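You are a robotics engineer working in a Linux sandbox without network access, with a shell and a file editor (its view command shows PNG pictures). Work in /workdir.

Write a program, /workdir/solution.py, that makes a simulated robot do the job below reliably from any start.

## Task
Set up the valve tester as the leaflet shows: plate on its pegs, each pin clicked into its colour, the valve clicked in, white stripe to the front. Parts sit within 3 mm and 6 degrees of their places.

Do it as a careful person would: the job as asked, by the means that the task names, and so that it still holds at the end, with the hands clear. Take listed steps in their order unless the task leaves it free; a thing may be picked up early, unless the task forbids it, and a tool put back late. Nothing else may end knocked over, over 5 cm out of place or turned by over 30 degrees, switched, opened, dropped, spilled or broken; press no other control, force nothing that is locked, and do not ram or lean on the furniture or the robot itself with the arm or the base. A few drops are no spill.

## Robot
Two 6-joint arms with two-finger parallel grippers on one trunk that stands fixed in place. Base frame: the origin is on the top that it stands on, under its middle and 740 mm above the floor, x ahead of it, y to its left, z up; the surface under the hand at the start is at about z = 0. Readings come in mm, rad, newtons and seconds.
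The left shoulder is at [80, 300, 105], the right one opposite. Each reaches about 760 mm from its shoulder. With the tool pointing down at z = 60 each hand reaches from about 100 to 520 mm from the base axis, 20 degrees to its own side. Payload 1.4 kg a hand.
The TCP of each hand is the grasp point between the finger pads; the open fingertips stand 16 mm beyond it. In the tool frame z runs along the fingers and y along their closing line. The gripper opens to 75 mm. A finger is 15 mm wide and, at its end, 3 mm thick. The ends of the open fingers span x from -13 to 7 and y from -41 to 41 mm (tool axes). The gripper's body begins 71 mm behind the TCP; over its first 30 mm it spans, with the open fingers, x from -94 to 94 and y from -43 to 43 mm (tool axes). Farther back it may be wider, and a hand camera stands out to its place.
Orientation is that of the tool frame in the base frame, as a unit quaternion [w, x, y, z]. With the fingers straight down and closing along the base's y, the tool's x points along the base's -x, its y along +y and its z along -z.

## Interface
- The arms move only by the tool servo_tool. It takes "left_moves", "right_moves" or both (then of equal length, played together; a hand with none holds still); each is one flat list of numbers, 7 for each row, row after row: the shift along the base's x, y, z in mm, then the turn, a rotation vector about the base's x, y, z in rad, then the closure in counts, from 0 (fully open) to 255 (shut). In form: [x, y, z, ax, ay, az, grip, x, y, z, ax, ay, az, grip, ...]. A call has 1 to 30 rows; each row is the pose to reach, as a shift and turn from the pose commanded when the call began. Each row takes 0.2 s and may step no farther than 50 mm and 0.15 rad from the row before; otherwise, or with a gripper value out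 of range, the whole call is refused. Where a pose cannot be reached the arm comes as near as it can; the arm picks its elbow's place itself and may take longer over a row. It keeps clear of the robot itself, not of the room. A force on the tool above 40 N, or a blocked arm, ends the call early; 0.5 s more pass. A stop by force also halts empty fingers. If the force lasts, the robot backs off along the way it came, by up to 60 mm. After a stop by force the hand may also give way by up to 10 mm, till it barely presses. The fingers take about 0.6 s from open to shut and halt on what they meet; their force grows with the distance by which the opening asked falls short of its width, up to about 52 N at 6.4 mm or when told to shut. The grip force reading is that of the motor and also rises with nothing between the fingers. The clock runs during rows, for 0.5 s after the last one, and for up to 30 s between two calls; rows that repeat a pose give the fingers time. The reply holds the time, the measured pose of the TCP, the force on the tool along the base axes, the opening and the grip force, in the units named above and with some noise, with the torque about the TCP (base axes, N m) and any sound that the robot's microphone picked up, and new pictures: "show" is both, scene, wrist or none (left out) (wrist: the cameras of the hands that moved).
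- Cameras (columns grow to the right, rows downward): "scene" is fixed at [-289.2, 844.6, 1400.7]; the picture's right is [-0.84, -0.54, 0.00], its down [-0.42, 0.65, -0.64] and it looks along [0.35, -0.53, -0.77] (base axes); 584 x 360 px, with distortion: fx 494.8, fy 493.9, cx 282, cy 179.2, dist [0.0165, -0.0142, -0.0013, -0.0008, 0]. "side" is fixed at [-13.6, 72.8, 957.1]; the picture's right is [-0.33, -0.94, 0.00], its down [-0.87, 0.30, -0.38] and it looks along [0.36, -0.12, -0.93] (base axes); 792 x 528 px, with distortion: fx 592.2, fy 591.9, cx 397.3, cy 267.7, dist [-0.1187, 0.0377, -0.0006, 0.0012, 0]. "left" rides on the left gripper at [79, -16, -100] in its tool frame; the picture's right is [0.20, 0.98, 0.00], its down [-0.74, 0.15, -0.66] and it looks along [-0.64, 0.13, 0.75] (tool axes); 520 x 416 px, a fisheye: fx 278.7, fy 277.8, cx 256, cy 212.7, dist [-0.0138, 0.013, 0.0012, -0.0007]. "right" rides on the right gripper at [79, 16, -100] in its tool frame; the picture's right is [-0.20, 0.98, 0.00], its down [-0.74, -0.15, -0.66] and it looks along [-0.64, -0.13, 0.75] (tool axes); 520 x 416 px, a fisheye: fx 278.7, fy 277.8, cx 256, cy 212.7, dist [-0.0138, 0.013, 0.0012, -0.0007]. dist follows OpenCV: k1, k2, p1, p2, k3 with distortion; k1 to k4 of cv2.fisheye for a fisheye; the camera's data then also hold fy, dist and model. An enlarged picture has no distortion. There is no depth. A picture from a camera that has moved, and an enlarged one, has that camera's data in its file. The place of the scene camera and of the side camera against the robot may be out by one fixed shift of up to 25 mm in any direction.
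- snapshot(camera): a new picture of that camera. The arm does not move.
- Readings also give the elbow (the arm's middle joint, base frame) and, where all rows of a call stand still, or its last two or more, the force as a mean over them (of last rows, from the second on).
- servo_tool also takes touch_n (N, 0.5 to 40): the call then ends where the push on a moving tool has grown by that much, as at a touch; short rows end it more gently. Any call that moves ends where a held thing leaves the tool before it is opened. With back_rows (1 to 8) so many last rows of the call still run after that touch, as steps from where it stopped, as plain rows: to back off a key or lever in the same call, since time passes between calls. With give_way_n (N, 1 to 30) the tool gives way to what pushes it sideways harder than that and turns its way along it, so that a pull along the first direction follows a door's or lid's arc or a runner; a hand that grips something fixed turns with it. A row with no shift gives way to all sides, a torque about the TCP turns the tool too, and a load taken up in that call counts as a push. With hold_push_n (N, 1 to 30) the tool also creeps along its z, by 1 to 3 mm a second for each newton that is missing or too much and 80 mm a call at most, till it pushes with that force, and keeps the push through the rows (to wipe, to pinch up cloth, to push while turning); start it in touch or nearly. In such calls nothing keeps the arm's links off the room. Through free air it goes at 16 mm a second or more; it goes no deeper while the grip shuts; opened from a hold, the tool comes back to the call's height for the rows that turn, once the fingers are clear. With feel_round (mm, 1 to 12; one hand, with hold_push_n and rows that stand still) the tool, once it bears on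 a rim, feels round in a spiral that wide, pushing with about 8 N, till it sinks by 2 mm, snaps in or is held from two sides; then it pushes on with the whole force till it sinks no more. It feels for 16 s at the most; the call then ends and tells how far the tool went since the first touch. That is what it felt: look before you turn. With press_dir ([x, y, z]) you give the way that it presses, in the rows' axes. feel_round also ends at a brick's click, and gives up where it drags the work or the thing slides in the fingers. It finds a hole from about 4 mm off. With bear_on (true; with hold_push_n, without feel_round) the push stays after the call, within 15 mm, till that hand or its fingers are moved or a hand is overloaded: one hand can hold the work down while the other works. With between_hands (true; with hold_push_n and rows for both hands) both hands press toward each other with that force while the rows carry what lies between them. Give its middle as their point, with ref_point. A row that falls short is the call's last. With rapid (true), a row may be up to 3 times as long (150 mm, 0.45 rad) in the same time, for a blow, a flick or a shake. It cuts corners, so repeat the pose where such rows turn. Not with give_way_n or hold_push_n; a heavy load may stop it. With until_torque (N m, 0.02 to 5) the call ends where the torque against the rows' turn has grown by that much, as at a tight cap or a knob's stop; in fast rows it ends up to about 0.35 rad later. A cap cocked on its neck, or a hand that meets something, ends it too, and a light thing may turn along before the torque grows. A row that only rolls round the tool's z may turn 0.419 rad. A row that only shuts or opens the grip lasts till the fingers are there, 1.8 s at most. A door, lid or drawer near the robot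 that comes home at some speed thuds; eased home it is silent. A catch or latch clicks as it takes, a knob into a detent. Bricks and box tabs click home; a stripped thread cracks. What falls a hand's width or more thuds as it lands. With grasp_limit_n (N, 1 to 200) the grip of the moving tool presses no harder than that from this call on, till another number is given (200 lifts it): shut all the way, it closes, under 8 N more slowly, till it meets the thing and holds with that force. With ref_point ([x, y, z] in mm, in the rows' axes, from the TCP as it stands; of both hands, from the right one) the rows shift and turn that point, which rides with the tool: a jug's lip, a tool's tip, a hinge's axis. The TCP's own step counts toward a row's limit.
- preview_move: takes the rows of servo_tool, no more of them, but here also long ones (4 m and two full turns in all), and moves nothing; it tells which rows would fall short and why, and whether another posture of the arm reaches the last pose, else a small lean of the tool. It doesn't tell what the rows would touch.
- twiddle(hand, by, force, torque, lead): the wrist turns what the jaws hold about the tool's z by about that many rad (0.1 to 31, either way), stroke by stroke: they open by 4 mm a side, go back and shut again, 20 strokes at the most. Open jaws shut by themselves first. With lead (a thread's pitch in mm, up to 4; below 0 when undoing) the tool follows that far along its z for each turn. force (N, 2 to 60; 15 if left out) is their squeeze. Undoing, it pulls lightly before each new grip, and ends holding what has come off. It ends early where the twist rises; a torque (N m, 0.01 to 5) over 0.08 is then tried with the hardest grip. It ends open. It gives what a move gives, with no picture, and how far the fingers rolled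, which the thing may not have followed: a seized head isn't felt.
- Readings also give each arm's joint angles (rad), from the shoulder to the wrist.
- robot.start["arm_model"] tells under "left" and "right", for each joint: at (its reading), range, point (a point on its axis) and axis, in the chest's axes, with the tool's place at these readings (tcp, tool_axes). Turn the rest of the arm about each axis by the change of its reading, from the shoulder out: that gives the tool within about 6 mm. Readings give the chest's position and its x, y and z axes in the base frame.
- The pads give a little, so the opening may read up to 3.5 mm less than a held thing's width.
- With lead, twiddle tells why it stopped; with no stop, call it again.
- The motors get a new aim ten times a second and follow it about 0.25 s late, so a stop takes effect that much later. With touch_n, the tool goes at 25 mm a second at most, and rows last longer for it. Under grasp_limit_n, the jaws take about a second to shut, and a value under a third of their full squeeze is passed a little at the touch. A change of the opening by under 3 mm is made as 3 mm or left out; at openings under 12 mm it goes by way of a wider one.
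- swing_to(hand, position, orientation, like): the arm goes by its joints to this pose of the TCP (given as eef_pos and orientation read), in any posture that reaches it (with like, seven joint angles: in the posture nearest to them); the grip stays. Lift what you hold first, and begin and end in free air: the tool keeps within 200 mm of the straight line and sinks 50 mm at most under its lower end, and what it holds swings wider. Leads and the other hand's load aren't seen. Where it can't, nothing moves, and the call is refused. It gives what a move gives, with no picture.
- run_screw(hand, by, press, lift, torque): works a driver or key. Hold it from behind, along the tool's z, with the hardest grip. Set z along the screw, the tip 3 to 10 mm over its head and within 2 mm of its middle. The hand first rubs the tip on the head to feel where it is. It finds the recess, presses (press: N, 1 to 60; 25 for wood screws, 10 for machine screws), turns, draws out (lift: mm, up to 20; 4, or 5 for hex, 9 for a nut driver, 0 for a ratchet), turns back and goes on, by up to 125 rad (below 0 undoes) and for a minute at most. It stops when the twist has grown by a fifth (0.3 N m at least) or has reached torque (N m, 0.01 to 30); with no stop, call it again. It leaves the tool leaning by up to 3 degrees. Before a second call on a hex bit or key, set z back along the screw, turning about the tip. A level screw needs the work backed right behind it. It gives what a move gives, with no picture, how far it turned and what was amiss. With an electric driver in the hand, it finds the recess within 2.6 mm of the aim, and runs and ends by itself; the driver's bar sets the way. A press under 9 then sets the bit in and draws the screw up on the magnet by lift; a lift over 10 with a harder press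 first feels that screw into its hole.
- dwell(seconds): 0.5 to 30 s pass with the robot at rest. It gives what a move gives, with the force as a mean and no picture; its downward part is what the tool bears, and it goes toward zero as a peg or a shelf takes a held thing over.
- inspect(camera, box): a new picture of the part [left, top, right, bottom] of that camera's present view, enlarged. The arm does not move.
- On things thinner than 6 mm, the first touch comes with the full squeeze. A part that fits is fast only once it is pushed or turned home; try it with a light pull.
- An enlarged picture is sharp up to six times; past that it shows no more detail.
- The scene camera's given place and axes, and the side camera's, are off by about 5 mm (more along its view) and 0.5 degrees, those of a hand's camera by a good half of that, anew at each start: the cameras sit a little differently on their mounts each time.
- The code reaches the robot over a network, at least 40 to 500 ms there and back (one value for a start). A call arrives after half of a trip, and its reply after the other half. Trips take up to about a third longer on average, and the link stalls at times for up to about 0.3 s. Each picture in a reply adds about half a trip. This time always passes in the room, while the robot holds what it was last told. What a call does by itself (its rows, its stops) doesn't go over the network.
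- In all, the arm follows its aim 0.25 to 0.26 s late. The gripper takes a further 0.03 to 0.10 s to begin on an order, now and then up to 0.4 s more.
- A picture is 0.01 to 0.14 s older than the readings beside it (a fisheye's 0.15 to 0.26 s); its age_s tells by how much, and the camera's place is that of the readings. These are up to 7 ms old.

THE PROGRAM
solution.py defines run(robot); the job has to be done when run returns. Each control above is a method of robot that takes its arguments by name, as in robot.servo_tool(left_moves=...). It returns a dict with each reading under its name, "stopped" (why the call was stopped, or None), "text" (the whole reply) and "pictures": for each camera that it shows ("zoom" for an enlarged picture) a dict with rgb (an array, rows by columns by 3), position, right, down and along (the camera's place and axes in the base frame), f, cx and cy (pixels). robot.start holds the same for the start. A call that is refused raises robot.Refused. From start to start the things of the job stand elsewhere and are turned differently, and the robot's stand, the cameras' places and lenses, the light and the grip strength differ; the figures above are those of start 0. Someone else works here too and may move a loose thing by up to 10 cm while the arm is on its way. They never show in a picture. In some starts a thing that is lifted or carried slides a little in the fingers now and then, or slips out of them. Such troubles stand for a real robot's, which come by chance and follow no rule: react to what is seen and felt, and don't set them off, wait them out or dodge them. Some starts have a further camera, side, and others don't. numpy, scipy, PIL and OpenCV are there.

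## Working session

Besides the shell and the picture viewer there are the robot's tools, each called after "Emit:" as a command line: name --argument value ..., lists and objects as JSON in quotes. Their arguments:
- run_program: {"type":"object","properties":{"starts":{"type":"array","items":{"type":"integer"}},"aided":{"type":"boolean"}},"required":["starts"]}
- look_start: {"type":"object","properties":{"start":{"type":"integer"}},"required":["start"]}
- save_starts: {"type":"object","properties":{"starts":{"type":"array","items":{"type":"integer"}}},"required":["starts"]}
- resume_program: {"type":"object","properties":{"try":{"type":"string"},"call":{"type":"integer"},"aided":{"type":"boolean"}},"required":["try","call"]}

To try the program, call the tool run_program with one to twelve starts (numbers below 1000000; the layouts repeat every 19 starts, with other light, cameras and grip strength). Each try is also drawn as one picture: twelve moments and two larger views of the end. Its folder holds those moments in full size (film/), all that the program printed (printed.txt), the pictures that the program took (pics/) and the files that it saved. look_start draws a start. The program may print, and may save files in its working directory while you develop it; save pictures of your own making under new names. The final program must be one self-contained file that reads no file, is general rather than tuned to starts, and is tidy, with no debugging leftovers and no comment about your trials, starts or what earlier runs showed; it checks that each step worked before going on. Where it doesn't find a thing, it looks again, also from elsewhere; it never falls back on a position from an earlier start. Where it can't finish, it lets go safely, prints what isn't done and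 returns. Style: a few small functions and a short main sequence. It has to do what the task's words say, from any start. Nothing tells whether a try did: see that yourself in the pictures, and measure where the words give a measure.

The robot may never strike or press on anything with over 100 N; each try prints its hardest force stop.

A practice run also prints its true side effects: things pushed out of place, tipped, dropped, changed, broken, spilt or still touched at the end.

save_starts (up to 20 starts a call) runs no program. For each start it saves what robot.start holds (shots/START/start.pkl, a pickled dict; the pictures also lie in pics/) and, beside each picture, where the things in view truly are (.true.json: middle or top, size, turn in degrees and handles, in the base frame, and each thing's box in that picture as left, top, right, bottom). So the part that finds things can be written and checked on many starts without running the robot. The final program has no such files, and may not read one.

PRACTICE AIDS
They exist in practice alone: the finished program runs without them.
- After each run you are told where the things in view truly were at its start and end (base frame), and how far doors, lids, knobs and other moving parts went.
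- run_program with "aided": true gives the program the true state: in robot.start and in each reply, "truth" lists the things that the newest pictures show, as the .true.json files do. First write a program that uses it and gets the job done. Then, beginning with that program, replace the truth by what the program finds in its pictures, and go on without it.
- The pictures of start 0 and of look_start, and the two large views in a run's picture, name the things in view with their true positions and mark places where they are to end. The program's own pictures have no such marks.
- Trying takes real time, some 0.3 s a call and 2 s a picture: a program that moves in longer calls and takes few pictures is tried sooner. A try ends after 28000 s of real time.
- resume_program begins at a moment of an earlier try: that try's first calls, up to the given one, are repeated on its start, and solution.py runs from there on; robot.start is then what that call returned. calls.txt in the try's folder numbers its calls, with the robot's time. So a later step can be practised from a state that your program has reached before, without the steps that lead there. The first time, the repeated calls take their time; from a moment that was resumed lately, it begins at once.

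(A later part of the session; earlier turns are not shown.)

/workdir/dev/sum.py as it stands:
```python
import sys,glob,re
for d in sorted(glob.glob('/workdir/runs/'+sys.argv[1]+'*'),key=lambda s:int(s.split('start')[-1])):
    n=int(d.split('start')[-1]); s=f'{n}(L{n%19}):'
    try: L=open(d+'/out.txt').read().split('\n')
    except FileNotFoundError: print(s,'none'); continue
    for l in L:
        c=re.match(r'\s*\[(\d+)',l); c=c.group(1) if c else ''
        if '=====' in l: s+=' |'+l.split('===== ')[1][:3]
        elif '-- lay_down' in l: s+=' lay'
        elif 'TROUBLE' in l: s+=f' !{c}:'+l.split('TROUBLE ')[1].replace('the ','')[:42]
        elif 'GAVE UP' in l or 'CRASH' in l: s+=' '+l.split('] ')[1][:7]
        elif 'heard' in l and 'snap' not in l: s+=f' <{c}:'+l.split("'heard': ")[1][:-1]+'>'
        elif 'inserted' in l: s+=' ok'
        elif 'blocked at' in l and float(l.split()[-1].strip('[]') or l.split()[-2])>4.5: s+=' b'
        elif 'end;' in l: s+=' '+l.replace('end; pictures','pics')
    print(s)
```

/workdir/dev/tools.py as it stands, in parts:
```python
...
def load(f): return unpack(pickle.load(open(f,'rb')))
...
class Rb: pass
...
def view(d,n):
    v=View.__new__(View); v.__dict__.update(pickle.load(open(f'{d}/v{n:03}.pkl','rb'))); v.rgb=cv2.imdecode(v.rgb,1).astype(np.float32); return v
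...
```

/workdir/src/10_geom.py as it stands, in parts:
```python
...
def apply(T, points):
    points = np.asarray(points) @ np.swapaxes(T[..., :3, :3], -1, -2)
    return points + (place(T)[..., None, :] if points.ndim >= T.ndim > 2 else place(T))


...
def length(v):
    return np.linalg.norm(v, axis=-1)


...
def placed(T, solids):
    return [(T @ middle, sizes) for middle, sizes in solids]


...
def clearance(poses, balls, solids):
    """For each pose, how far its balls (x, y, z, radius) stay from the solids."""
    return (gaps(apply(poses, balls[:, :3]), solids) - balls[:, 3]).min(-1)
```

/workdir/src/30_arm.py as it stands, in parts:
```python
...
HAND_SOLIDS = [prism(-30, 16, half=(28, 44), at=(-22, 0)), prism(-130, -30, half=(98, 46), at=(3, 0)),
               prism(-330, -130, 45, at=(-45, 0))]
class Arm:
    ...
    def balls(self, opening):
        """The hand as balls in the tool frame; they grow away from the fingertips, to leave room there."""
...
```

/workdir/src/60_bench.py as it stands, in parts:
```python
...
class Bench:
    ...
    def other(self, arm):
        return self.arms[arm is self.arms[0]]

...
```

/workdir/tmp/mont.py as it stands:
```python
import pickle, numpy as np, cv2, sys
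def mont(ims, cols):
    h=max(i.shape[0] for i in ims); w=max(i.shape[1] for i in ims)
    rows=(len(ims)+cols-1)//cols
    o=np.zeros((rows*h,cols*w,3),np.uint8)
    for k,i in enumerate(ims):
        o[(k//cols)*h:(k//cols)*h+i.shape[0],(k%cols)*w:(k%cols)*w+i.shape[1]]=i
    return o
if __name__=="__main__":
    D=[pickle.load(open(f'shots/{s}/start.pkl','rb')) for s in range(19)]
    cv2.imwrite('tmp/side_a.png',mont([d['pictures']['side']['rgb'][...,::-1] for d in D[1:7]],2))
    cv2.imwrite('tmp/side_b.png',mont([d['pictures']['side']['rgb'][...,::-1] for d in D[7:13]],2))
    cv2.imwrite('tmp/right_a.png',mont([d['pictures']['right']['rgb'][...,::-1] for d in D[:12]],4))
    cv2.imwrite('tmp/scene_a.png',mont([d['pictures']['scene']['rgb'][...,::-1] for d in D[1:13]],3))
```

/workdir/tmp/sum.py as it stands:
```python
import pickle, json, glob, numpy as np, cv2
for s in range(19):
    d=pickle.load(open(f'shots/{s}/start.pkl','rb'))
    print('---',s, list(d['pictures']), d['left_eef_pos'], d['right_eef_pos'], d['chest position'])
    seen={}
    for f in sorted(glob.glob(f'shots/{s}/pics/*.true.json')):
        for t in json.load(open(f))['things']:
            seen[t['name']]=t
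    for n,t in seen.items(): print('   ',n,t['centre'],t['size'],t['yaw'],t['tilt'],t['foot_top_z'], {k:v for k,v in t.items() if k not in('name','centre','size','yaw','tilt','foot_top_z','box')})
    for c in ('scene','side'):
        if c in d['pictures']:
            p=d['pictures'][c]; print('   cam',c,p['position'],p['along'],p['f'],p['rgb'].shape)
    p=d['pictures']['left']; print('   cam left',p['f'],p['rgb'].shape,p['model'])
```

```bash
cd /workdir && python3 dev/sum.py 015; ls runs; ls runs/015_start104 | head -30; ls runs | tail -3; cat dev/e9.py; cat dev/fake.py
```

```text
95(L0): |pla ok |blu ok |red lay !204:no free way for right arm !214:no free way for right arm !224:no free way for right arm GAVE UP |yel ok |gre lay b b ok |bla ok |val ok [547 1094s] pics 169 cpu 129
96(L1): |pla !69:plate has moved b b b b b b b !264:plate does not find its way in lay b b b b b !453:plate does not find its way in lay CRASH T [456 641s] pics 164 cpu 98
97(L2): |pla ok |blu b !168:something blocks right hand b !189:something blocks right hand b !210:something blocks right hand b !231:something blocks right hand GAVE UP |red ok |yel ok |gre !327:no free way for left arm !327:no free way for left arm !327:no free way for left arm [327 781s] pics 107 cpu 158
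98(L3): |pla b b b b !252:left arm stopped: stopped in row 3 (left h lay b ok |blu b b b b b b b b b b !427:blue pin does not find its way in lay b b b b b b b b b !551:blue pin does not find its way in lay b <620:'thud, thud, thud', 'stops so far': 1> !623:blue pin has not clicked in lay GAVE UP |red b b b b b b b b b !820:red pin does not find its way in lay lay ok |yel ok |gre b b b b b b b b b b b b b b !1059:green pin does not find its way in lay b lay !1132:something blocks right hand !1158:something blocks right hand GAVE UP |bla lay !1197:no free way for right arm !1207:no free way for right arm !1217:no free way for right arm GAVE UP |val ok [1261 1916s] pics 335 cpu 245
99(L4): |pla ok |blu ok |red ok |yel ok |gre ok |bla ok |val ok [408 840s] pics 123 cpu 94
101(L6): |pla b ok |blu !162:blue pin has moved !177:blue pin has moved !192:blue pin has moved !207:blue pin has moved GAVE UP |red !217:no grip reaches red pin !226:no grip reaches red pin !235:no grip reaches red pin !244:no grip reaches red pin GAVE UP |yel !253:no grip reaches yellow pin !262:no grip reaches yellow pin !271:no grip reaches yellow pin !280:no grip reaches yellow pin GAVE UP |gre !289:no grip reaches green pin !298:no grip reaches green pin !307:no grip reaches green pin !316:no grip reaches green pin GAVE UP |bla !325:no grip reaches black pin !334:no grip reaches black pin !343:no grip reaches black pin !352:no grip reaches black pin GAVE UP |val ok [415 1209s] pics 155 cpu 448
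102(L7): |pla !69:plate has moved b b !175:left arm stopped: stopped in row 8 (left h lay ok |blu ok |red ok |yel b !348:something blocks right hand b !371:something blocks right hand b !392:something blocks right hand b !412:something blocks right hand GAVE UP |gre ok |bla b b b b ok |val ok [574 1036s] pics 171 cpu 178
104(L9): |pla b ok |blu ok |red b b b b b b b b CRASH T [221 402s] pics 73 cpu 69
105(L10): |pla ok |blu b !126:something blocks right hand b !151:something blocks right hand b !172:something blocks right hand b !194:something blocks right hand GAVE UP |red b !215:something blocks right hand !226:no free way for right arm !236:no free way for right arm !246:no free way for right arm GAVE UP |yel ok |gre b b ok |bla ok |val <504:'thud'> !506:valve has not clicked in !572:valve is not to be seen !637:valve is not to be seen !702:valve is not to be seen GAVE UP [703 1502s] pics 234 cpu 217
106(L11): |pla ok |blu ok |red ok |yel ok |gre !266:green pin has moved !286:green pin has moved !312:something blocks right hand !340:something blocks right hand GAVE UP |bla b !373:something blocks right hand b !402:something blocks right hand b !433:something blocks right hand b !464:something blocks right hand GAVE UP |val ok [519 1026s] pics 159 cpu 158
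002_start0
003_start0
004_start0
004_start3
004_start9
005_start0
005_start8
006_start0
007_start0
008_start1
008_start2
008_start25
008_start26
008_start28
008_start3
008_start4
008_start48
008_start51
008_start52
008_start72
009_start5
009_start8
010_start5
010_start8
010_start9
011_start5
011_start8
012_start5
012_start8
013_start5
013_start8
014_start5
014_start8
015_start101
015_start102
015_start104
015_start105
015_start106
015_start95
015_start96
015_start97
015_start98
015_start99
016_start104
cal.pkl
calls.txt
film
film.png
fits.pkl
o026.jpg
o027.jpg
o028.jpg
o029.jpg
o030.jpg
o031.jpg
o032.jpg
o033.jpg
o034.jpg
o035.jpg
o036.jpg
o037.jpg
o038.jpg
o039.jpg
o042.jpg
o043.jpg
o044.jpg
o045.jpg
o046.jpg
o047.jpg
o048.jpg
o049.jpg
o050.jpg
o051.jpg
o052.jpg
015_start98
015_start99
016_start104

def run(robot):
    np.set_printoptions(precision=1, suppress=True, linewidth=200)
    p0 = np.array(robot.start['right_eef_pos']); z = 0; q0 = np.array(robot.start['right_joint angles']); print(q0)
    for d in [-3] * 6 + [4] * 10 + [-4] * 9:
        r = robot.servo_tool(right_moves=[0, 0, d / 2, 0, 0, 0, 255, 0, 0, d, 0, 0, 0, 255, 0, 0, d, 0, 0, 0, 255]); z += d
        print(z, np.array(r['right_eef_pos']) - p0, np.array(r['right_ft_force']), ((np.array(r['right_joint angles']) - q0) * 1000).round()[[0, 1, 3, 4, 5]], [k for k in r if 'reach' in k] or '')
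# dry run of the planner on the true layouts
exec(open('/workdir/dev/tools.py').read())
import time
def make(tx,ty):
    rb=Rb(); rb.start=pickle.load(open('/workdir/shots/0/start.pkl','rb')); b=Bench(rb)
    for a in b.arms: a.tool=lambda a=a: a.park
    b.tester=pose((tx-37,ty,BLOCK_TOP))
    cups=dict(green=(-70,-180),red=(-70,-230),black=(-70,-280),yellow=(-20,-205),blue=(-20,-255))
    b.cups=[np.array((tx+x,ty+y,31.)) for x,y in cups.values()]
    for p in b.parts[1:6]: x,y=cups[p.name.split()[0]]; p.pose=pose((tx+x,ty+y,31))
    b.parts[0].pose=pose((tx-5,ty+262,11)); b.parts[6].pose=pose((tx+60,ty-225,27),Z*25*DEG)
    return b
def desc(a,t): return f'[tilt {np.degrees(np.arccos(-t[2,2]))*np.sign(-t[2,0]):.0f} hd {np.degrees(heading_of(-t[:,0] if abs(t[2,0])<.9 else t[:,2])):.0f} m {a.margin(t):.2f}]'
def solve(b,p,show=True):
    s=p.name[:4]; n=0
    for k in range(4):
        t0=time.time()
        try: a,g,rest=plan(b,p)
        except Trouble as e: s+=' FAIL'; n=9; break
        s+=f' {a.side[0]}{desc(a,p.pose@g)}'; n+=1
        if rest is None:
            goals,e=homing(b,a,p,g[None]); p.pose=goals[e.argmax()]; s+=f'->{desc(a,p.pose@g)} {time.time()-t0:.1f}s'; break
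        s+=f' along {apply(g,(0,0,11))[2]:.0f} rest {apply(inv(b.tester),place(rest))[:2].round()} {time.time()-t0:.1f}s'; p.pose=rest
    else: s+=' LOOP'; n=9
    if n==9: p.pose=b.tester@p.goal
    b.done.append(p)
    if show or n>2: print(s,flush=True)
    return n
```

View /workdir/start0/pics/000_side.png

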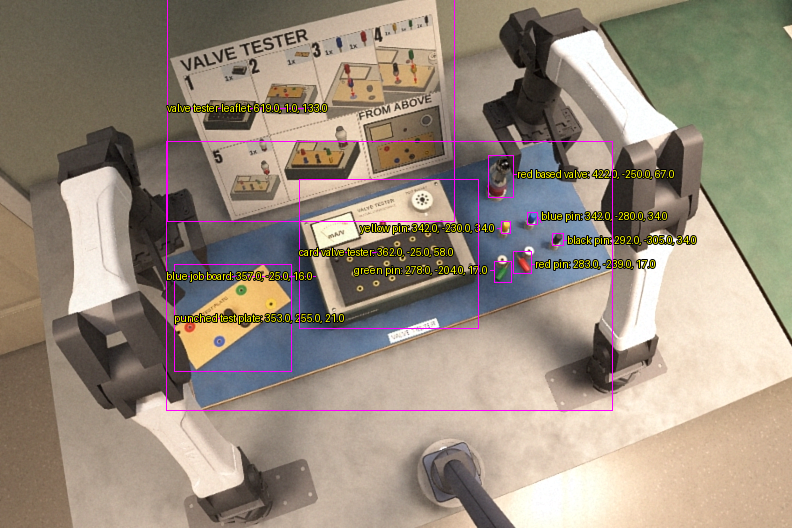

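```bash
cd /workdir && sed -n '/===== red/,$p' runs/015_start104/out.txt | cut -c1-260 | head -70; cat runs/016_start104/printed.txt | cut -c1-200
```

```text
[154 303s] ===== red pin
   [157 314s] r n3 [0. 0. 0.]  pos [ 255.6 -333.   199.7] F [ 1.4 -0.8  2.1] w 75.0  
[160 319s]   seen red pin v54 0.58 [ 237.3 -303.5   31.3] z-axis [ -0.   0. 100.] hd 0
[160 319s]   seen yellow pin v54 0.58 [ 287.2 -278.2   30.8] z-axis [ -0.   0. 100.] hd 0
[160 319s]   seen green pin v54 0.73 [ 253.2 -235.2   16.4] z-axis [ 54. -84.  -0.] hd -57
[160 319s]   seen black pin v54 0.43 [ 237.5 -353.6   31. ] z-axis [ -0.   0. 100.] hd -0
[160 319s]   seen valve v54 0.64 [ 367.6 -297.4   26.3] z-axis [  0.   0. 100.] hd 23
[160 319s] survey (10, -240) 5.3s cups [(288, -328), (237, -304), (287, -278), (237, -354)]
[165 340s]   seen red pin v56 0.57 [ 237.3 -303.2   31.1] z-axis [ -0.   0. 100.] hd 0
[165 340s] plan red pin 3.1s right tool z [ 21. -37. -91.] x [-45.  78. -42.] grip [-1.9  3.2 20. ] rest None
[165 340s] -- pick
   [167 348s] r n3 [0. 0. 0.] {'grasp_limit_n': 200} pos [ 238.7 -304.7   89.8] F [-1.   0.5  1.2] w 20.6  
[170 350s]   fit pick [58] 0.56 moved [-0.4  0.2 -0.2 -0.   0.  -0. ]
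[173 353s]   fit pick [59] 0.52 moved [-0.3  0.  -0.1 -0.   0.  -0. ]
   [176 358s] r n3 [0. 0. 0.]  pos [ 240.9 -302.5   50.1] F [-1.2 -0.1  3. ] w 11.1  
[177 360s] -- insert
[184 372s]   fit measure ['r60 0.99 [-0.  -0.4 -0.9]', 'l61 0.99 [-2.1 -0.7 -0.7]'] 0.34 moved [-0.3 -0.9  0.6  1.  -0.  -0. ]
[184 372s]      off [ 0.2 -0.2 28.7  0.8  0.2  0.3]
[184 372s] -- line_up
   [185 374s] r n3 [-0.3  0.5 -5.8]  pos [296.9  -5.1 147.8] F [0.3 0.1 0.1] w 11.1  {'right hand out of reach, approached as far as the arm can': 'row 2 (row 2: the arm would meet the other arm; short by 6.0 mm and 0.017 rad)'}
   [186 375s] r n3 [-0.8  0.9 -5.8]  pos [296.9  -5.1 147.7] F [0.3 0.2 0.3] w 11.1  {'right hand out of reach, approached as far as the arm can': 'row 2 (row 2: the arm would meet the other arm; short by 6.0 mm and 0.017 rad)'}
   [187 376s] r n3 [-0.8  0.9 -5.7]  pos [296.9  -5.1 147.7] F [1.1 1.3 1.4] w 11.1  {'right hand out of reach, approached as far as the arm can': 'row 2 (row 2: the arm would meet the other arm; short by 6.0 mm and 0.017 rad)'}
   [188 377s] r n3 [-0.8  0.9 -5.7]  pos [296.7  -5.  147.6] F [1.1 0.6 1.9] w 11.1  {'right hand out of reach, approached as far as the arm can': 'row 2 (row 2: the arm would meet the other arm; short by 5.0 mm and 0.017 rad)'}
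[189 378s]      blocked at [ 0.7 -0.8 22.9]
[191 378s]   fit measure ['r62 0.99 [ 0.7 -0.4 -0.8]', 'l63 0.99 [ 0.  -0.4 -0.2]'] 0.34 moved [-0.6 -0.3  0.2  0.9  0.   0. ]
[191 378s]      off [ 0.1 -0.3 45.1  2.1  0.1  0.2]
   [192 379s] r n8 [ -0.1   1.  -19.4]  pos [297.6  -4.3 159.3] F [0.4 2.9 2.5] w 11.1  {'right hand out of reach, approached as far as the arm can': 'row 1 (row 1: the arm would meet the other arm; short by 6.0 mm and 0.017 rad)'}
   [193 380s] r n4 [ -1.    0.3 -14.1]  pos [297.1  -3.9 159.1] F [-0.7 -0.9  0.1] w 11.1  {'right hand out of reach, approached as far as the arm can': 'row 1 (row 1: the arm would meet the other arm; short by 5.0 mm and 0.0 rad)'}
   [194 381s] r n4 [ -0.5  -0.1 -13.9]  pos [297.1  -3.9 159.1] F [ 0.4 -0.7  0.1] w 11.1  {'right hand out of reach, approached as far as the arm can': 'row 1 (row 1: the arm would meet the other arm; short by 5.0 mm and 0.0 rad)'}
[195 382s]      blocked at [ 0.2 -1.  39.3]
[197 382s]   fit measure ['r64 0.99 [ 1.1  0.3 -1. ]', 'l65 0.97 [ 0.  -0.  -0.2]'] 0.36 moved [ 0.2 -0.3 -0.1  0.9  0.3  0. ]
[197 382s]      off [ 0.2 -1.4 61.   2.1  0.4 -0.1]
   [198 384s] r n8 [ -0.2   1.9 -35.4]  pos [296.8  -4.1 169.6] F [1.4 1.  3. ] w 11.1  {'right hand out of reach, approached as far as the arm can': 'row 1 (row 1: the arm would meet the other arm; short by 16.0 mm and 0.017 rad)'}
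   [199 384s] r n5 [ -0.3   1.1 -21.2]  pos [296.8  -4.2 169.5] F [-0.2  0.4  1.9] w 11.1  {'right hand out of reach, approached as far as the arm can': 'row 1 (row 1: the arm would meet the other arm; short by 5.0 mm and 0.0 rad)'}
[200 385s]      blocked at [ 1.4 -0.3 41. ]
[202 385s]   fit measure ['r66 0.99 [ 0.6  0.3 -1.2]', 'l67 0.97 [-0.2  0.1 -0.3]'] 0.36 moved [ 0.   0.2 -0.2  0.6 -0.  -0. ]
[202 385s]      off [ 1.4 -0.2 62.9  1.7  0.7  0. ]
   [203 387s] r n8 [ -1.1   1.  -37.3]  pos [297.1  -3.9 172.2] F [0.7 2.4 2.2] w 11.1  {'right hand out of reach, approached as far as the arm can': 'row 1 (row 1: the arm would meet the other arm; short by 21.0 mm and 0.017 rad)'}
   [204 388s] r n5 [ -0.9   1.4 -23.1]  pos [296.5  -4.3 171. ] F [1.4 1.1 2. ] w 11.1  {'right hand out of reach, approached as far as the arm can': 'row 1 (row 1: the arm would meet the other arm; short by 5.0 mm and 0.0 rad)'}
[205 389s]      blocked at [ 1.2 -0.3 47.8]
[207 389s]   fit measure ['r68 0.99 [ 0.6 -0.  -0.9]', 'l69 0.99 [ 0.  -0.1 -0. ]'] 0.32 moved [-0.  -0.2  0.2  0.6 -0.1 -0. ]
[207 389s]      off [ 1.1 -0.3 69.9  1.7  0.2  0.2]
   [208 390s] r n6 [ -1.1   1.2 -42. ]  pos [295.5  -3.4 175.6] F [0.1 0.1 2.8] w 11.1  {'right hand out of reach, approached as far as the arm can': 'row 3 (row 3: the arm would meet the other arm; short by 9.0 mm and 0.0 rad)'}
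[209 391s]      blocked at [ 0.9  0.7 68.6]
   [210 394s] r n13 [ -0.7  -0.3 -47. ]  pos [295.3  -1.9 172.4] F [2.3 3.5 2.1] w 11.1  {'right hand out of reach, approached as far as the arm can': 'row 7 (row 7: the arm would meet the other arm; short by 5.0 mm and 0.0 rad)'}
[210 394s] -- line_up
   [211 394s] r n5 [  0.9  -0.1 -23.4]  pos [295.3  -1.9 172.4] F [2.2 3.7 3.1] w 11.1  {'right hand out of reach, approached as far as the arm can': 'row 1 (row 1: the arm would meet the other arm; short by 6.0 mm and 0.0 rad)'}
[212 395s]      blocked at [-0.9  0.4 54.6]
[214 395s]   fit measure ['r70 0.99 [ 0.9 -0.  -1. ]', 'l71 0.99 [ 0.1 -0.  -0. ]'] 0.36 moved [ 0.1  0.1 -0.4 -0.3  0.4  0. ]
[214 395s]      off [-0.9  0.6 76.2  0.2  0.5  0. ]
   [215 397s] r n6 [  0.9  -0.1 -46.2]  pos [295.1  -1.7 172.6] F [3.2 3.7 2.7] w 11.1  {'right hand out of reach, approached as far as the arm can': 'row 3 (row 3: the arm would meet the other arm; short by 8.0 mm and 0.0 rad)'}
[216 398s]      blocked at [ 0.1  1.3 67.8]
   [217 400s] r n13 [  0.1  -0.9 -46.1]  pos [295.8  -1.7 175.2] F [1.9 2.8 3.5] w 11.1  {'right hand out of reach, approached as far as the arm can': 'row 7 (row 7: the arm would meet the other arm; short by 7.0 mm and 0.0 rad)'}
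[217 400s] -- line_up
   [218 401s] r n5 [  0.2  -0.5 -25. ]  pos [295.8  -1.7 175.1] F [2.3 3.1 1.2] w 11.1  {'right hand out of reach, approached as far as the arm can': 'row 1 (row 1: the arm would meet the other arm; short by 6.0 mm and 0.0 rad)'}
[219 402s]      blocked at [ 0.3  1.2 59.1]
[221 402s]   fit measure ['r72 0.99 [ 0.9 -0.4 -1.1]', 'l73 0.98 [ 0.  -0.  -0.1]'] 0.35 moved [-0.5 -0.1  0.2  0.3  0.   0. ]
[221 402s]      off [-0.1  1.4 81.3  0.5 -0.1  0. ]
[221 402s] CRASH Traceback (most recent call last):
  File "solution.py", line 1153, in run
    try: _run(_Robot(robot))
         ~~~~^^^^^^^^^^^^^^^
  File "solution.py", line 1055, in run
    install(bench, part)
    ~~~~~~~^^^^^^^^^^^^^
  File "solution.py", line 1145, in install
    try: return _install(b, p)
                ~~~~~~~~^^^^^^
  File "solution.py", line 1081, in g
    t = _time.process_time(); r = f(*a, **k); _S['cpu'] = _time.process_time() - t
[1.  0.2 0.  1.5 1.1 1.9 0.9]
-3 [ 0.4  0.  -0.4] [0.2 1.6 1.9] [ 0.  0.  1. -3.  0.] 
-6 [ 1.2 -0.2 -3.6] [0.1 1.8 2.2] [ -1.   0.  14. -14.   0.] 
-9 [ 0.6 -0.9 -5.9] [-0.3 -0.2  0.9] [ -1.   0.  24. -21.   0.] 
-12 [ 0.5 -0.9 -5.9] [1.  0.8 1.1] [ -1.   0.  24. -21.   0.] 
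-15 [ 0.5 -0.9 -5.9] [0.2 1.8 1.5] [ -1.   0.  24. -21.   0.] ['right hand out of reach, approached as far as the arm can']
-18 [ 1.4 -0.9 -8.4] [0.9 2.7 2. ] [ -3.   0.  33. -33.   0.] 
-14 [ 1.5 -0.9 -8.3] [-0.5  0.9  0.1] [ -3.   0.  33. -33.   0.] 
-10 [ 1.7 -1.  -7. ] [-1.9 -2.3 -2. ] [ -3.   0.  28. -27.   0.] 
-6 [ 2.  -0.8 -2.6] [-1.9 -2.8 -3.5] [ -5.   0.  10. -14.   0.] 
-2 [ 1.9 -0.9  1.4] [-2.3 -2.9 -2.7] [-5.  0. -7.  2.  0.] 
2 [ 1.9 -0.7  7. ] [-1.6 -3.3 -2.9] [ -3.   0. -28.  23.   0.] 
6 [ 1.4 -1.2 10.9] [-1.5 -3.  -3.2] [ -3.   0. -46.  39.   0.] 
10 [ 1.7 -0.9 16. ] [-2.7 -3.5 -2.6] [ -5.   2. -65.  55.   0.] 
14 [ 1.5 -1.3 20.4] [-2.  -4.1 -3.2] [ -5.   2. -84.  70.   0.] 
18 [ 1.4 -1.4 26.3] [-2.6 -4.8 -2.9] [  -5.    2. -107.   89.    0.] 
22 [ 1.2 -1.6 30.4] [-3.2 -3.5 -3. ] [  -5.    7. -130.  109.    0.] 
18 [ 1.1 -1.5 30. ] [-1.7 -1.7  0.4] [  -3.    7. -128.  109.    0.] 
14 [ 0.3 -2.  24.9] [0.5 1.5 2.7] [  -3.    7. -109.   96.    0.] 
10 [ 0.7 -2.4 19.2] [1.5 2.7 2.8] [ -5.   6. -84.  77.   0.] 
6 [ 0.6 -2.1 15.3] [0.7 2.6 1.8] [ -3.   6. -70.  65.   0.] 
2 [ 0.8 -1.7 10.6] [0.5 2.7 1.7] [ -3.   6. -49.  48.   0.] 
-2 [ 1.  -1.6  6.4] [1.9 2.7 2.1] [ -3.   6. -34.  32.   0.] 
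-6 [ 1.  -2.   0.8] [0.2 1.7 0.1] [ -5.   6. -13.  14.   0.] 
-10 [ 0.9 -1.9 -2.9] [1.6 2.6 2. ] [-5.  4.  5.  0.  0.] 
-14 [ 1.3 -2.1 -7.8] [1.  2.7 1.7] [ -5.   4.  24. -19.   0.] 
```

```bash
cd /workdir && grep -h "out of reach" runs/015_*/out.txt | wc -l; for d in runs/015_*; do echo $d $(grep -c "out of reach" $d/out.txt); done; grep -h -o "{'[a-z ]*[^}]*}" runs/015_*/out.txt | sed 's/[0-9.]\+/N/g' | sort | uniq -c | sort -rn | head -20; sed -n 175,190p runs/015_start104/calls.txt | cut -c1-300
```

```text
267
runs/015_start101 1
runs/015_start102 19
runs/015_start104 17
runs/015_start105 0
runs/015_start106 0
runs/015_start95 0
runs/015_start96 54
runs/015_start97 0
runs/015_start98 176
runs/015_start99 0
    849 {'stops so far': N}
    105 {'right hand out of reach, approached as far as the arm can': 'row N (row N: the arm would meet the other arm; short by N mm and N rad)', 'stops so far': N}
     85 {'grasp_limit_n': N}
     78 {'right hand out of reach, approached as far as the arm can': 'row N (row N: joint N at its end (N is at the shoulder); short by N mm and N rad)', 'stops so far': N}
     53 {'left hand out of reach, approached as far as the arm can': 'row N (row N: joint N at its end (N is at the shoulder); short by N mm and N rad)'}
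     22 {'heard': 'snap'}
     18 {'right hand out of reach, approached as far as the arm can': 'row N (row N: the arm would meet the other arm; short by N mm and N rad)'}
      9 {'left hand out of reach, approached as far as the arm can': 'row N (row N: the arm would meet the other arm; short by N mm and N rad)'}
      8 {'heard': 'snap', 'stops so far': N}
      2 {'stops so far': N, 'stopped in row N (left hand)': 'the arm was blocked; the commanded pose is now the measured one'}
      1 {'right hand out of reach, approached as far as the arm can': 'row N (row N: joint N at its end (N is at the shoulder); short by N mm and N rad)'}
      1 {'right hand out of reach, approached as far as the arm can': "row N (row N: the arm can't take that pose from this posture; short by N mm and N rad)", 'stops so far': N}
      1 {'left hand out of reach, approached as far as the arm can': 'row N (row N: the arm would meet the other arm; short by N mm and N rad)', 'stops so far': N}
      1 {'left hand out of reach, approached as far as the arm can': 'row N (row N: joint N at its end (N is at the shoulder); short by N mm and N rad)', 'stops so far': N}
      1 {'heard': 'thud, thud, thud', 'stops so far': N}
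      1 {'heard': 'thud'}
175 356.1 s servo_tool
176 357.5 s servo_tool
177 359.8 s servo_tool
178 364.5 s servo_tool
179 368.4 s servo_tool
180 369.8 s servo_tool
181 371.2 s servo_tool
182 372.2 s servo_tool
183 372.3 s inspect
184 372.6 s inspect
185 373.8 s servo_tool
186 374.8 s servo_tool
187 375.9 s servo_tool
188 376.9 s servo_tool
189 377.9 s servo_tool
190 378.0 s inspect
```

```bash
cd /workdir && for s in 96 98 101 102; do echo == $s; grep -n "out of reach" runs/015_start$s/out.txt | sed "s/hand out of reach, approached as far as the arm can//; s/(1 is at the shoulder)//" | awk -F'[][]' '{n=$2+0; if (n-p>12) print; p=n}' | cut -c1-220; done; sed -n '/===== plate/,/line_up/p' runs/015_start96/out.txt | cut -c1-220
```

```text
== 96
98:   [217 368s] l n5 [-1.2  5.2 11. ]  pos [314.   21.8 121.2] F [-5.6  3.4  3. ] w 14.9  {'left ': 'row 1 (row 1: joint 4 at its end ; short by 3.0 mm and 0.017 rad)'}
168:   [297 484s] r n18 [ 15.2 223.9 -19.7]  pos [ 345.3 -113.9  242.2] F [-5.  -2.7 -6.2] w 74.9  {'right ': 'row 15 (row 15: the arm would meet the other arm; short by 9.0 mm and 0.052 rad)'}
196:   [365 558s] l n8 [1.9 0.5 2.2]  pos [315.9  22.3 125.1] F [-2.3 -1.1  4.4] w 14.9  {'left ': 'row 2 (row 2: joint 4 at its end ; short by 4.0 mm and 0.0 rad)'}
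200:   [379 573s] l n4 [-0.4  0.6 11.5]  pos [319.8  18.9 122.3] F [-2.9  0.7  8.8] w 15.1  {'left ': 'row 3 (row 3: joint 4 at its end ; short by 5.0 mm and 0.0 rad)'}
== 98
105:   [254 383s] l n7 [-0.3  0.2 30.1]  pos [324.1  23.4 125.2] F [-5.9  5.4 -3.9] w 16.6  {'left ': 'row 3 (row 3: joint 4 at its end ; short by 5.0 mm and 0.0 rad)', 'stops so far': 1}
204:   [335 531s] r n3 [ 2.1  2.1 -5.6]  pos [291.4  72.3 152.7] F [1.2 0.5 1.7] w 10.9  {'right ': 'row 2 (row 2: the arm would meet the other arm; short by 6.0 mm and 0.0 rad)', 'stops so far': 1}
256:   [382 576s] r n2 [-0.2  0.5 -2.6]  pos [295.6  73.  138.1] F [1.1 4.4 3.7] w 10.9  {'right ': 'row 2 (row 2: the arm would meet the other arm; short by 3.0 mm and 0.0 rad)', 'stops so far': 1}
364:   [470 705s] r n3 [-0.1  0.6 -7. ]  pos [291.6  73.9 150.6] F [0.9 1.8 2.6] w 10.9  {'right ': 'row 2 (row 2: the arm would meet the other arm; short by 6.0 mm and 0.017 rad)', 'stops so far': 1}
431:   [528 760s] r n3 [ 0.7  0.8 -7.2]  pos [294.4  73.  153.5] F [-0.2  0.2  2.6] w 10.9  {'right ': 'row 2 (row 2: the arm would meet the other arm; short by 6.0 mm and 0.0 rad)', 'stops so far': 1}
526:   [608 882s] r n3 [ 0.5  0.2 -5.1]  pos [293.3  72.  138.8] F [-1.4  1.3  1.4] w 10.9  {'right ': 'row 2 (row 2: the arm would meet the other arm; short by 5.0 mm and 0.0 rad)', 'stops so far': 1}
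612:   [680 1050s] r n30 [ 42.5 277.8  65.2]  pos [360.4  -1.6 173.4] F [-2.  -5.5 -3.2] w 10.9  {'right ': 'row 20 (row 20: joint 4 at its end ; short by 8.0 mm and 0.0 rad)', 'stops so far': 1}
921:   [948 1379s] r n3 [0. 0. 0.]  pos [298.6 -30.8 119.7] F [1.1 1.6 2. ] w 22.1  {'right ': "row 1 (row 1: the arm can't take that pose from this posture; short by 0.0 mm and 0.07 rad)", 'stops so far': 1}
959:   [980 1444s] r n3 [-0.8 -0.6 -6.7]  pos [344.4  -5.2 158.3] F [0.6 1.4 2.2] w 11.2  {'right ': 'row 2 (row 2: the arm would meet the other arm; short by 3.0 mm and 0.0 rad)', 'stops so far': 1}
== 101
== 102
82:   [164 293s] l n4 [ 0.8 -8.  -1.2]  pos [270.   16.3 135.2] F [-1.8 15.3  3.2] w 14.6  {'left ': 'row 2 (row 2: the arm would meet the other arm; short by 5.0 mm and 0.035 rad)'}
472:   [484 916s] l n16 [ -75.3 -198.9  -49.8]  pos [289.1 154.4 224.1] F [3.1 0.1 3.5] w 74.7  {'left ': 'row 10 (row 10: the arm would meet the other arm; short by 4.0 mm and 0.017 rad)', 'stops so far': 1}
509:   [514 947s] r n8 [ 0.  0. 38.]  pos [251.    8.9 144.2] F [-1.3 -2.6 -2.3] w 22.0  {'right ': 'row 7 (row 7: the arm would meet the other arm; short by 8.0 mm and 0.0 rad)', 'stops so far': 1}
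[36 67s] ===== plate
[41 83s]   seen black pin v16 0.26 [ 405.3 -102.    17.1] z-axis [   1. -100.    0.] hd -90
[41 83s] survey (20, 0) 4.8s cups [(273, -208), (272, -259)]
[45 96s] survey (-110, 130) 3.6s cups [(273, -208), (272, -259)]
[50 112s]   seen red pin v20 0.59 [ 274.9 -208.2   31.1] z-axis [ -0.  -0. 100.] hd 0
[50 112s]   seen yellow pin v20 0.50 [ 304.4 -178.8   16.9] z-axis [86. 50. -0.] hd 30
[50 112s]   seen green pin v20 0.65 [ 268.5 -134.5   17.1] z-axis [-50. -86.   0.] hd -120
[50 112s]   seen black pin v20 0.30 [ 265.3 -135.6   17.1] z-axis [36. 93. -0.] hd 69
[50 112s] survey (-110, -130) 4.9s cups [(272, -259), (275, -208)]
[54 124s]   seen blue pin v22 0.43 [ 294.3 -243.1   16.4] z-axis [58. 81. -0.] hd 54
[54 124s]   seen red pin v22 0.64 [ 273.2 -209.4   32. ] z-axis [ -0.   0. 100.] hd -0
[54 124s]   seen yellow pin v22 0.69 [ 300.4 -185.5   17.6] z-axis [78. 62.  0.] hd 38
[54 124s]   seen green pin v22 0.81 [ 266.9 -136.4   17.4] z-axis [-51. -86.   0.] hd -121
[54 124s]   seen black pin v22 0.59 [ 272.1 -259.1   31.7] z-axis [ -0.   0. 100.] hd -0
[54 124s]   seen valve v22 0.69 [ 402.3 -207.5   28.6] z-axis [ -0.   0. 100.] hd 24
[54 124s] survey (10, -240) 6.0s cups [(273, -209), (272, -259)]
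[59 140s]   seen plate v24 0.83 [335.7 297.4  10.3] z-axis [  0.  -1. 100.] hd -124
[59 140s]   seen black pin v24 0.27 [439.1 126.6  17.2] z-axis [ 52. -86.  -0.] hd -59
[59 140s] survey (30, 250) 5.7s cups [(273, -209), (272, -259)]
[63 152s]   seen plate v26 0.86 [334.8 297.5  10. ] z-axis [  0.  -1. 100.] hd -124
[63 152s] plan plate 0.3s left tool z [ -2. -33. -94.] x [  6.  94. -33.] grip [-2.5 -1.5 22.1] rest None
[63 152s] -- pick
   [66 164s] l n3 [0. 0. 0.] {'grasp_limit_n': 200} pos [346.2 306.9  67.8] F [-2.4 -1.8  0.6] w 34.1  
[69 166s]   fit pick [28] 0.09 moved [-0.4  0.4 -0.3  0.  -0.   0.1]
[69 166s] TROUBLE the plate has moved
   [72 175s] l n3 [0. 0. 0.]  pos [300.4 292.7 227.3] F [1.9 0.1 1.7] w 74.9  
[75 180s]   seen plate v29 0.75 [307.4 248.4   9.1] z-axis [ -1.  -1. 100.] hd -123
[75 180s]   seen red pin v29 0.32 [361.7 195.3  17.1] z-axis [-100.    1.    0.] hd 180
[75 180s]   seen black pin v29 0.28 [438.5 127.4  17.2] z-axis [ 52. -86.  -0.] hd -59
[75 180s] survey (30, 250) 4.8s cups [(273, -209), (272, -259)]
[79 191s]   seen plate v31 0.82 [307.4 248.5  10.3] z-axis [  0.  -1. 100.] hd -124
[79 191s] plan plate 0.2s left tool z [-11. -31. -94.] x [ 30.  90. -33.] grip [-2.8 -0.8 22.1] rest None
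[79 191s] -- pick
   [82 202s] l n3 [0. 0. 0.] {'grasp_limit_n': 200} pos [321.3 255.7  68.2] F [-1.4  0.   0.9] w 34.1  
[85 204s]   fit pick [33] 0.87 moved [ 1.7 -2.3  1.  -0.5 -0.7 -0.1]
[91 212s]   fit pick [34] 0.84 moved [-0.5 -0.6 -0.2  0.   0.  -0.1]
   [94 216s] l n3 [0. 0. 0.]  pos [323.  251.4  33.6] F [-0.8  1.   1.6] w 14.9  
[95 218s] -- insert
[102 236s]   fit measure ['l35 0.34 [-3.7 -2.4 -1.5]', 'r36 0.22 [-1.5  1.2  0.2]'] 0.63 moved [ 1.3  1.7  0.1  0.   0.  -0. ]
[102 236s]      off [ 3.9  3.5 24.6  0.4  0.2  0.2]
[102 236s] -- line_up
```

```bash
cd /workdir && cat > tmp/t1.py <<'E'
exec(open('/workdir/dev/tools.py').read())
import re
for s in (95,96,97,98,99,101,102,104,105,106):
    d=f'runs/015_start{s}'; L=open(d+'/out.txt').read().split('\n')
    rb=Rb(); rb.start=pickle.load(open(d+'/start.pkl','rb')); b=Bench(rb)
    last=None
    for i,l in enumerate(L):
        m=re.search(r"fit measure \['([lr])(\d+) .*?', '([lr])(\d+) ",l)
        if m:
            a,w=view(d,int(m[2])),view(d,int(m[4])); A=b.arms[m[1]=='r']; W=b.other(A)
            ref=any('meet the other' in x for x in L[max(0,i-3):i])
            c=clearance(w.tool,W.balls(75),placed(a.tool,HAND_SOLIDS))
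            pa,pw=apply(a.tool,A.balls(12)[:,:3]),apply(w.tool,W.balls(75)[:,:3])
            D=length(pa[:,None]-pw)-A.balls(12)[:,3:]-W.balls(75)[:,3]; k=np.unravel_index(D.argmin(),D.shape)
            key=(ref,round(c/4))
            if key!=last and (ref or c<32): print(s,m[2],m[1],'REF' if ref else '   ',round(c),round(D.min()),A.balls(12)[k[0]].round(),W.balls(75)[k[1]].round())
            last=key
E
python3 tmp/t1.py | head -70
```

```text
95 50 r     19 39 [-56.  30. -77.  18.] [-22. -38.   3.   0.]
95 82 r     22 21 [-79.  30. -77.  18.] [-47. -38. -18.   1.]
95 84 r     21 20 [-79.  30. -77.  18.] [-47. -38. -18.   1.]
96 55 l     31 47 [  79.  -22. -119.   10.] [-22.  42.   3.   0.]
96 57 l     28 44 [  79.  -22. -119.   10.] [-22.  42.   3.   0.]
96 63 l     31 47 [  79.  -22. -119.   10.] [-22.  42.   3.   0.]
96 103 l REF 40 49 [ -45.    0. -200.   36.] [-94.  51. -57.   2.]
97 88 r     22 24 [ -9.  30. -77.  18.] [-29. -43.  -3.   1.]
97 92 r     18 22 [ -9.  30. -77.  18.] [-22. -42.   3.   0.]
97 102 r     25 26 [ -9.  30. -77.  18.] [-29. -43.  -3.   1.]
97 104 r     20 23 [ -9.  30. -77.  18.] [-22. -42.   3.   0.]
98 30 l     25 36 [ -45.    0. -200.   36.] [-94.  51. -57.   2.]
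98 32 l     26 41 [ -45.    0. -200.   36.] [-94.  51. -57.   2.]
98 36 l     26 39 [ -45.    0. -200.   36.] [-94.  51. -57.   2.]
98 38 l     27 39 [ -45.    0. -200.   36.] [-94.  51. -57.   2.]
98 40 l     26 39 [ -45.    0. -200.   36.] [-94.  51. -57.   2.]
98 42 l     28 41 [ -45.    0. -200.   36.] [-94.  51. -57.   2.]
98 98 r     25 25 [ -9.  30. -77.  18.] [-29. -43.  -3.   1.]
98 100 r REF 27 26 [ -9.  30. -77.  18.] [-47. -46. -18.   1.]
98 102 r REF 24 24 [ -9.  30. -77.  18.] [-37. -44. -10.   1.]
98 104 r     28 26 [ -9.  30. -77.  18.] [-37. -44. -10.   1.]
98 106 r     26 25 [ -9.  30. -77.  18.] [-22. -42.   3.   0.]
98 108 r REF 28 26 [ -9.  30. -77.  18.] [-37. -44. -10.   1.]
98 110 r     25 24 [ -9.  30. -77.  18.] [-22. -42.   3.   0.]
98 112 r REF 27 26 [ -9.  30. -77.  18.] [-37. -44. -10.   1.]
98 120 r     25 25 [ -9.  30. -77.  18.] [-29. -43.  -3.   1.]
98 122 r REF 26 26 [ -9.  30. -77.  18.] [-47. -46. -18.   1.]
98 124 r REF 25 26 [-33.  30. -77.  18.] [-29. -38.  -3.   1.]
98 126 r     27 27 [ -9.  30. -77.  18.] [-29. -43.  -3.   1.]
98 130 r REF 25 25 [ -9.  30. -77.  18.] [-47. -46. -18.   1.]
98 132 r     26 27 [ -9.  30. -77.  18.] [-22. -42.   3.   0.]
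98 134 r REF 27 26 [ -9.  30. -77.  18.] [-47. -46. -18.   1.]
98 136 r     25 26 [ -9.  30. -77.  18.] [-22. -42.   3.   0.]
98 144 r     26 26 [ -9.  30. -77.  18.] [-29. -43.  -3.   1.]
98 170 r     30 45 [  81.   23. -119.   10.] [-47. -46. -18.   1.]
98 172 r     19 37 [  81.   23. -105.   10.] [-29. -43.  -3.   1.]
98 174 r     12 33 [  81.   23. -105.   10.] [-17. -43.  -3.   1.]
98 176 r     5 29 [  60.   12. -118.   14.] [-29. -43.  -3.   1.]
98 182 r     -3 22 [  40.    8. -118.   14.] [-37. -44. -10.   1.]
98 204 r     -2 22 [  40.    8. -118.   14.] [-37. -44. -10.   1.]
98 206 r     -3 21 [  40.    8. -118.   14.] [-37. -44. -10.   1.]
98 214 r     -2 23 [  40.    8. -118.   14.] [-37. -44. -10.   1.]
98 216 r     -2 22 [  40.    8. -118.   14.] [-37. -44. -10.   1.]
98 242 r     28 26 [-79.  30. -77.  18.] [-59. -47. -28.   1.]
98 256 r     30 43 [-79.  30. -77.  18.] [-29.  38.  -3.   1.]
98 268 r REF 28 27 [ -9.  30. -77.  18.] [-47. -46. -18.   1.]
98 272 r REF 24 23 [ -9.  30. -77.  18.] [-59. -47. -28.   1.]
98 274 r REF 19 19 [ -9.  30. -77.  18.] [-47. -46. -18.   1.]
98 284 r     24 23 [ -9.  30. -77.  18.] [-22. -42.   3.   0.]
98 286 r REF 24 23 [ -9.  30. -77.  18.] [-37. -44. -10.   1.]
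99 44 r     18 28 [-56.  30. -77.  18.] [-22. -38.   3.   0.]
99 60 r     16 17 [-79.  30. -77.  18.] [-47. -38. -18.   1.]
99 70 r     19 26 [-56.  30. -77.  18.] [-22. -38.   3.   0.]
102 36 l     30 49 [ -45.    0. -200.   36.] [-76.  49. -42.   2.]
102 40 l     31 51 [ -45.    0. -200.   36.] [-76.  38. -42.   2.]
102 42 l     26 47 [ -45.    0. -200.   36.] [-76.  38. -42.   2.]
102 44 l     30 48 [ -45.    0. -200.   36.] [-76.  49. -42.   2.]
102 62 l REF 45 66 [ -45.    0. -200.   36.] [-59. -38. -28.   1.]
102 70 l     30 49 [ -45.    0. -200.   36.] [-76.  49. -42.   2.]
102 74 l     21 44 [ -45.    0. -200.   36.] [-76.  38. -42.   2.]
102 98 r     24 24 [ -9.  30. -77.  18.] [ -6. -40.  16.   0.]
102 100 r     19 19 [ -9.  30. -77.  18.] [ -6. -40.  16.   0.]
102 146 r REF 38 42 [-79.  30. -77.  18.] [-76. -49. -42.   2.]
102 148 r REF 35 38 [-79.  30. -77.  18.] [-94. -51. -57.   2.]
104 46 r     22 35 [-79.  30. -77.  18.] [-47.  38. -18.   1.]
104 62 r REF 24 28 [ -9.  30. -77.  18.] [-37. -44. -10.   1.]
104 64 r REF 21 26 [ -9.  30. -77.  18.] [-59. -47. -28.   1.]
104 66 r REF 17 24 [ -9.  30. -77.  18.] [-59. -38. -28.   1.]
104 70 r REF 12 19 [ -9.  30. -77.  18.] [-59. -47. -28.   1.]
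105 85 r     24 24 [-79.  30. -77.  18.] [-59. -38. -28.   1.]
```

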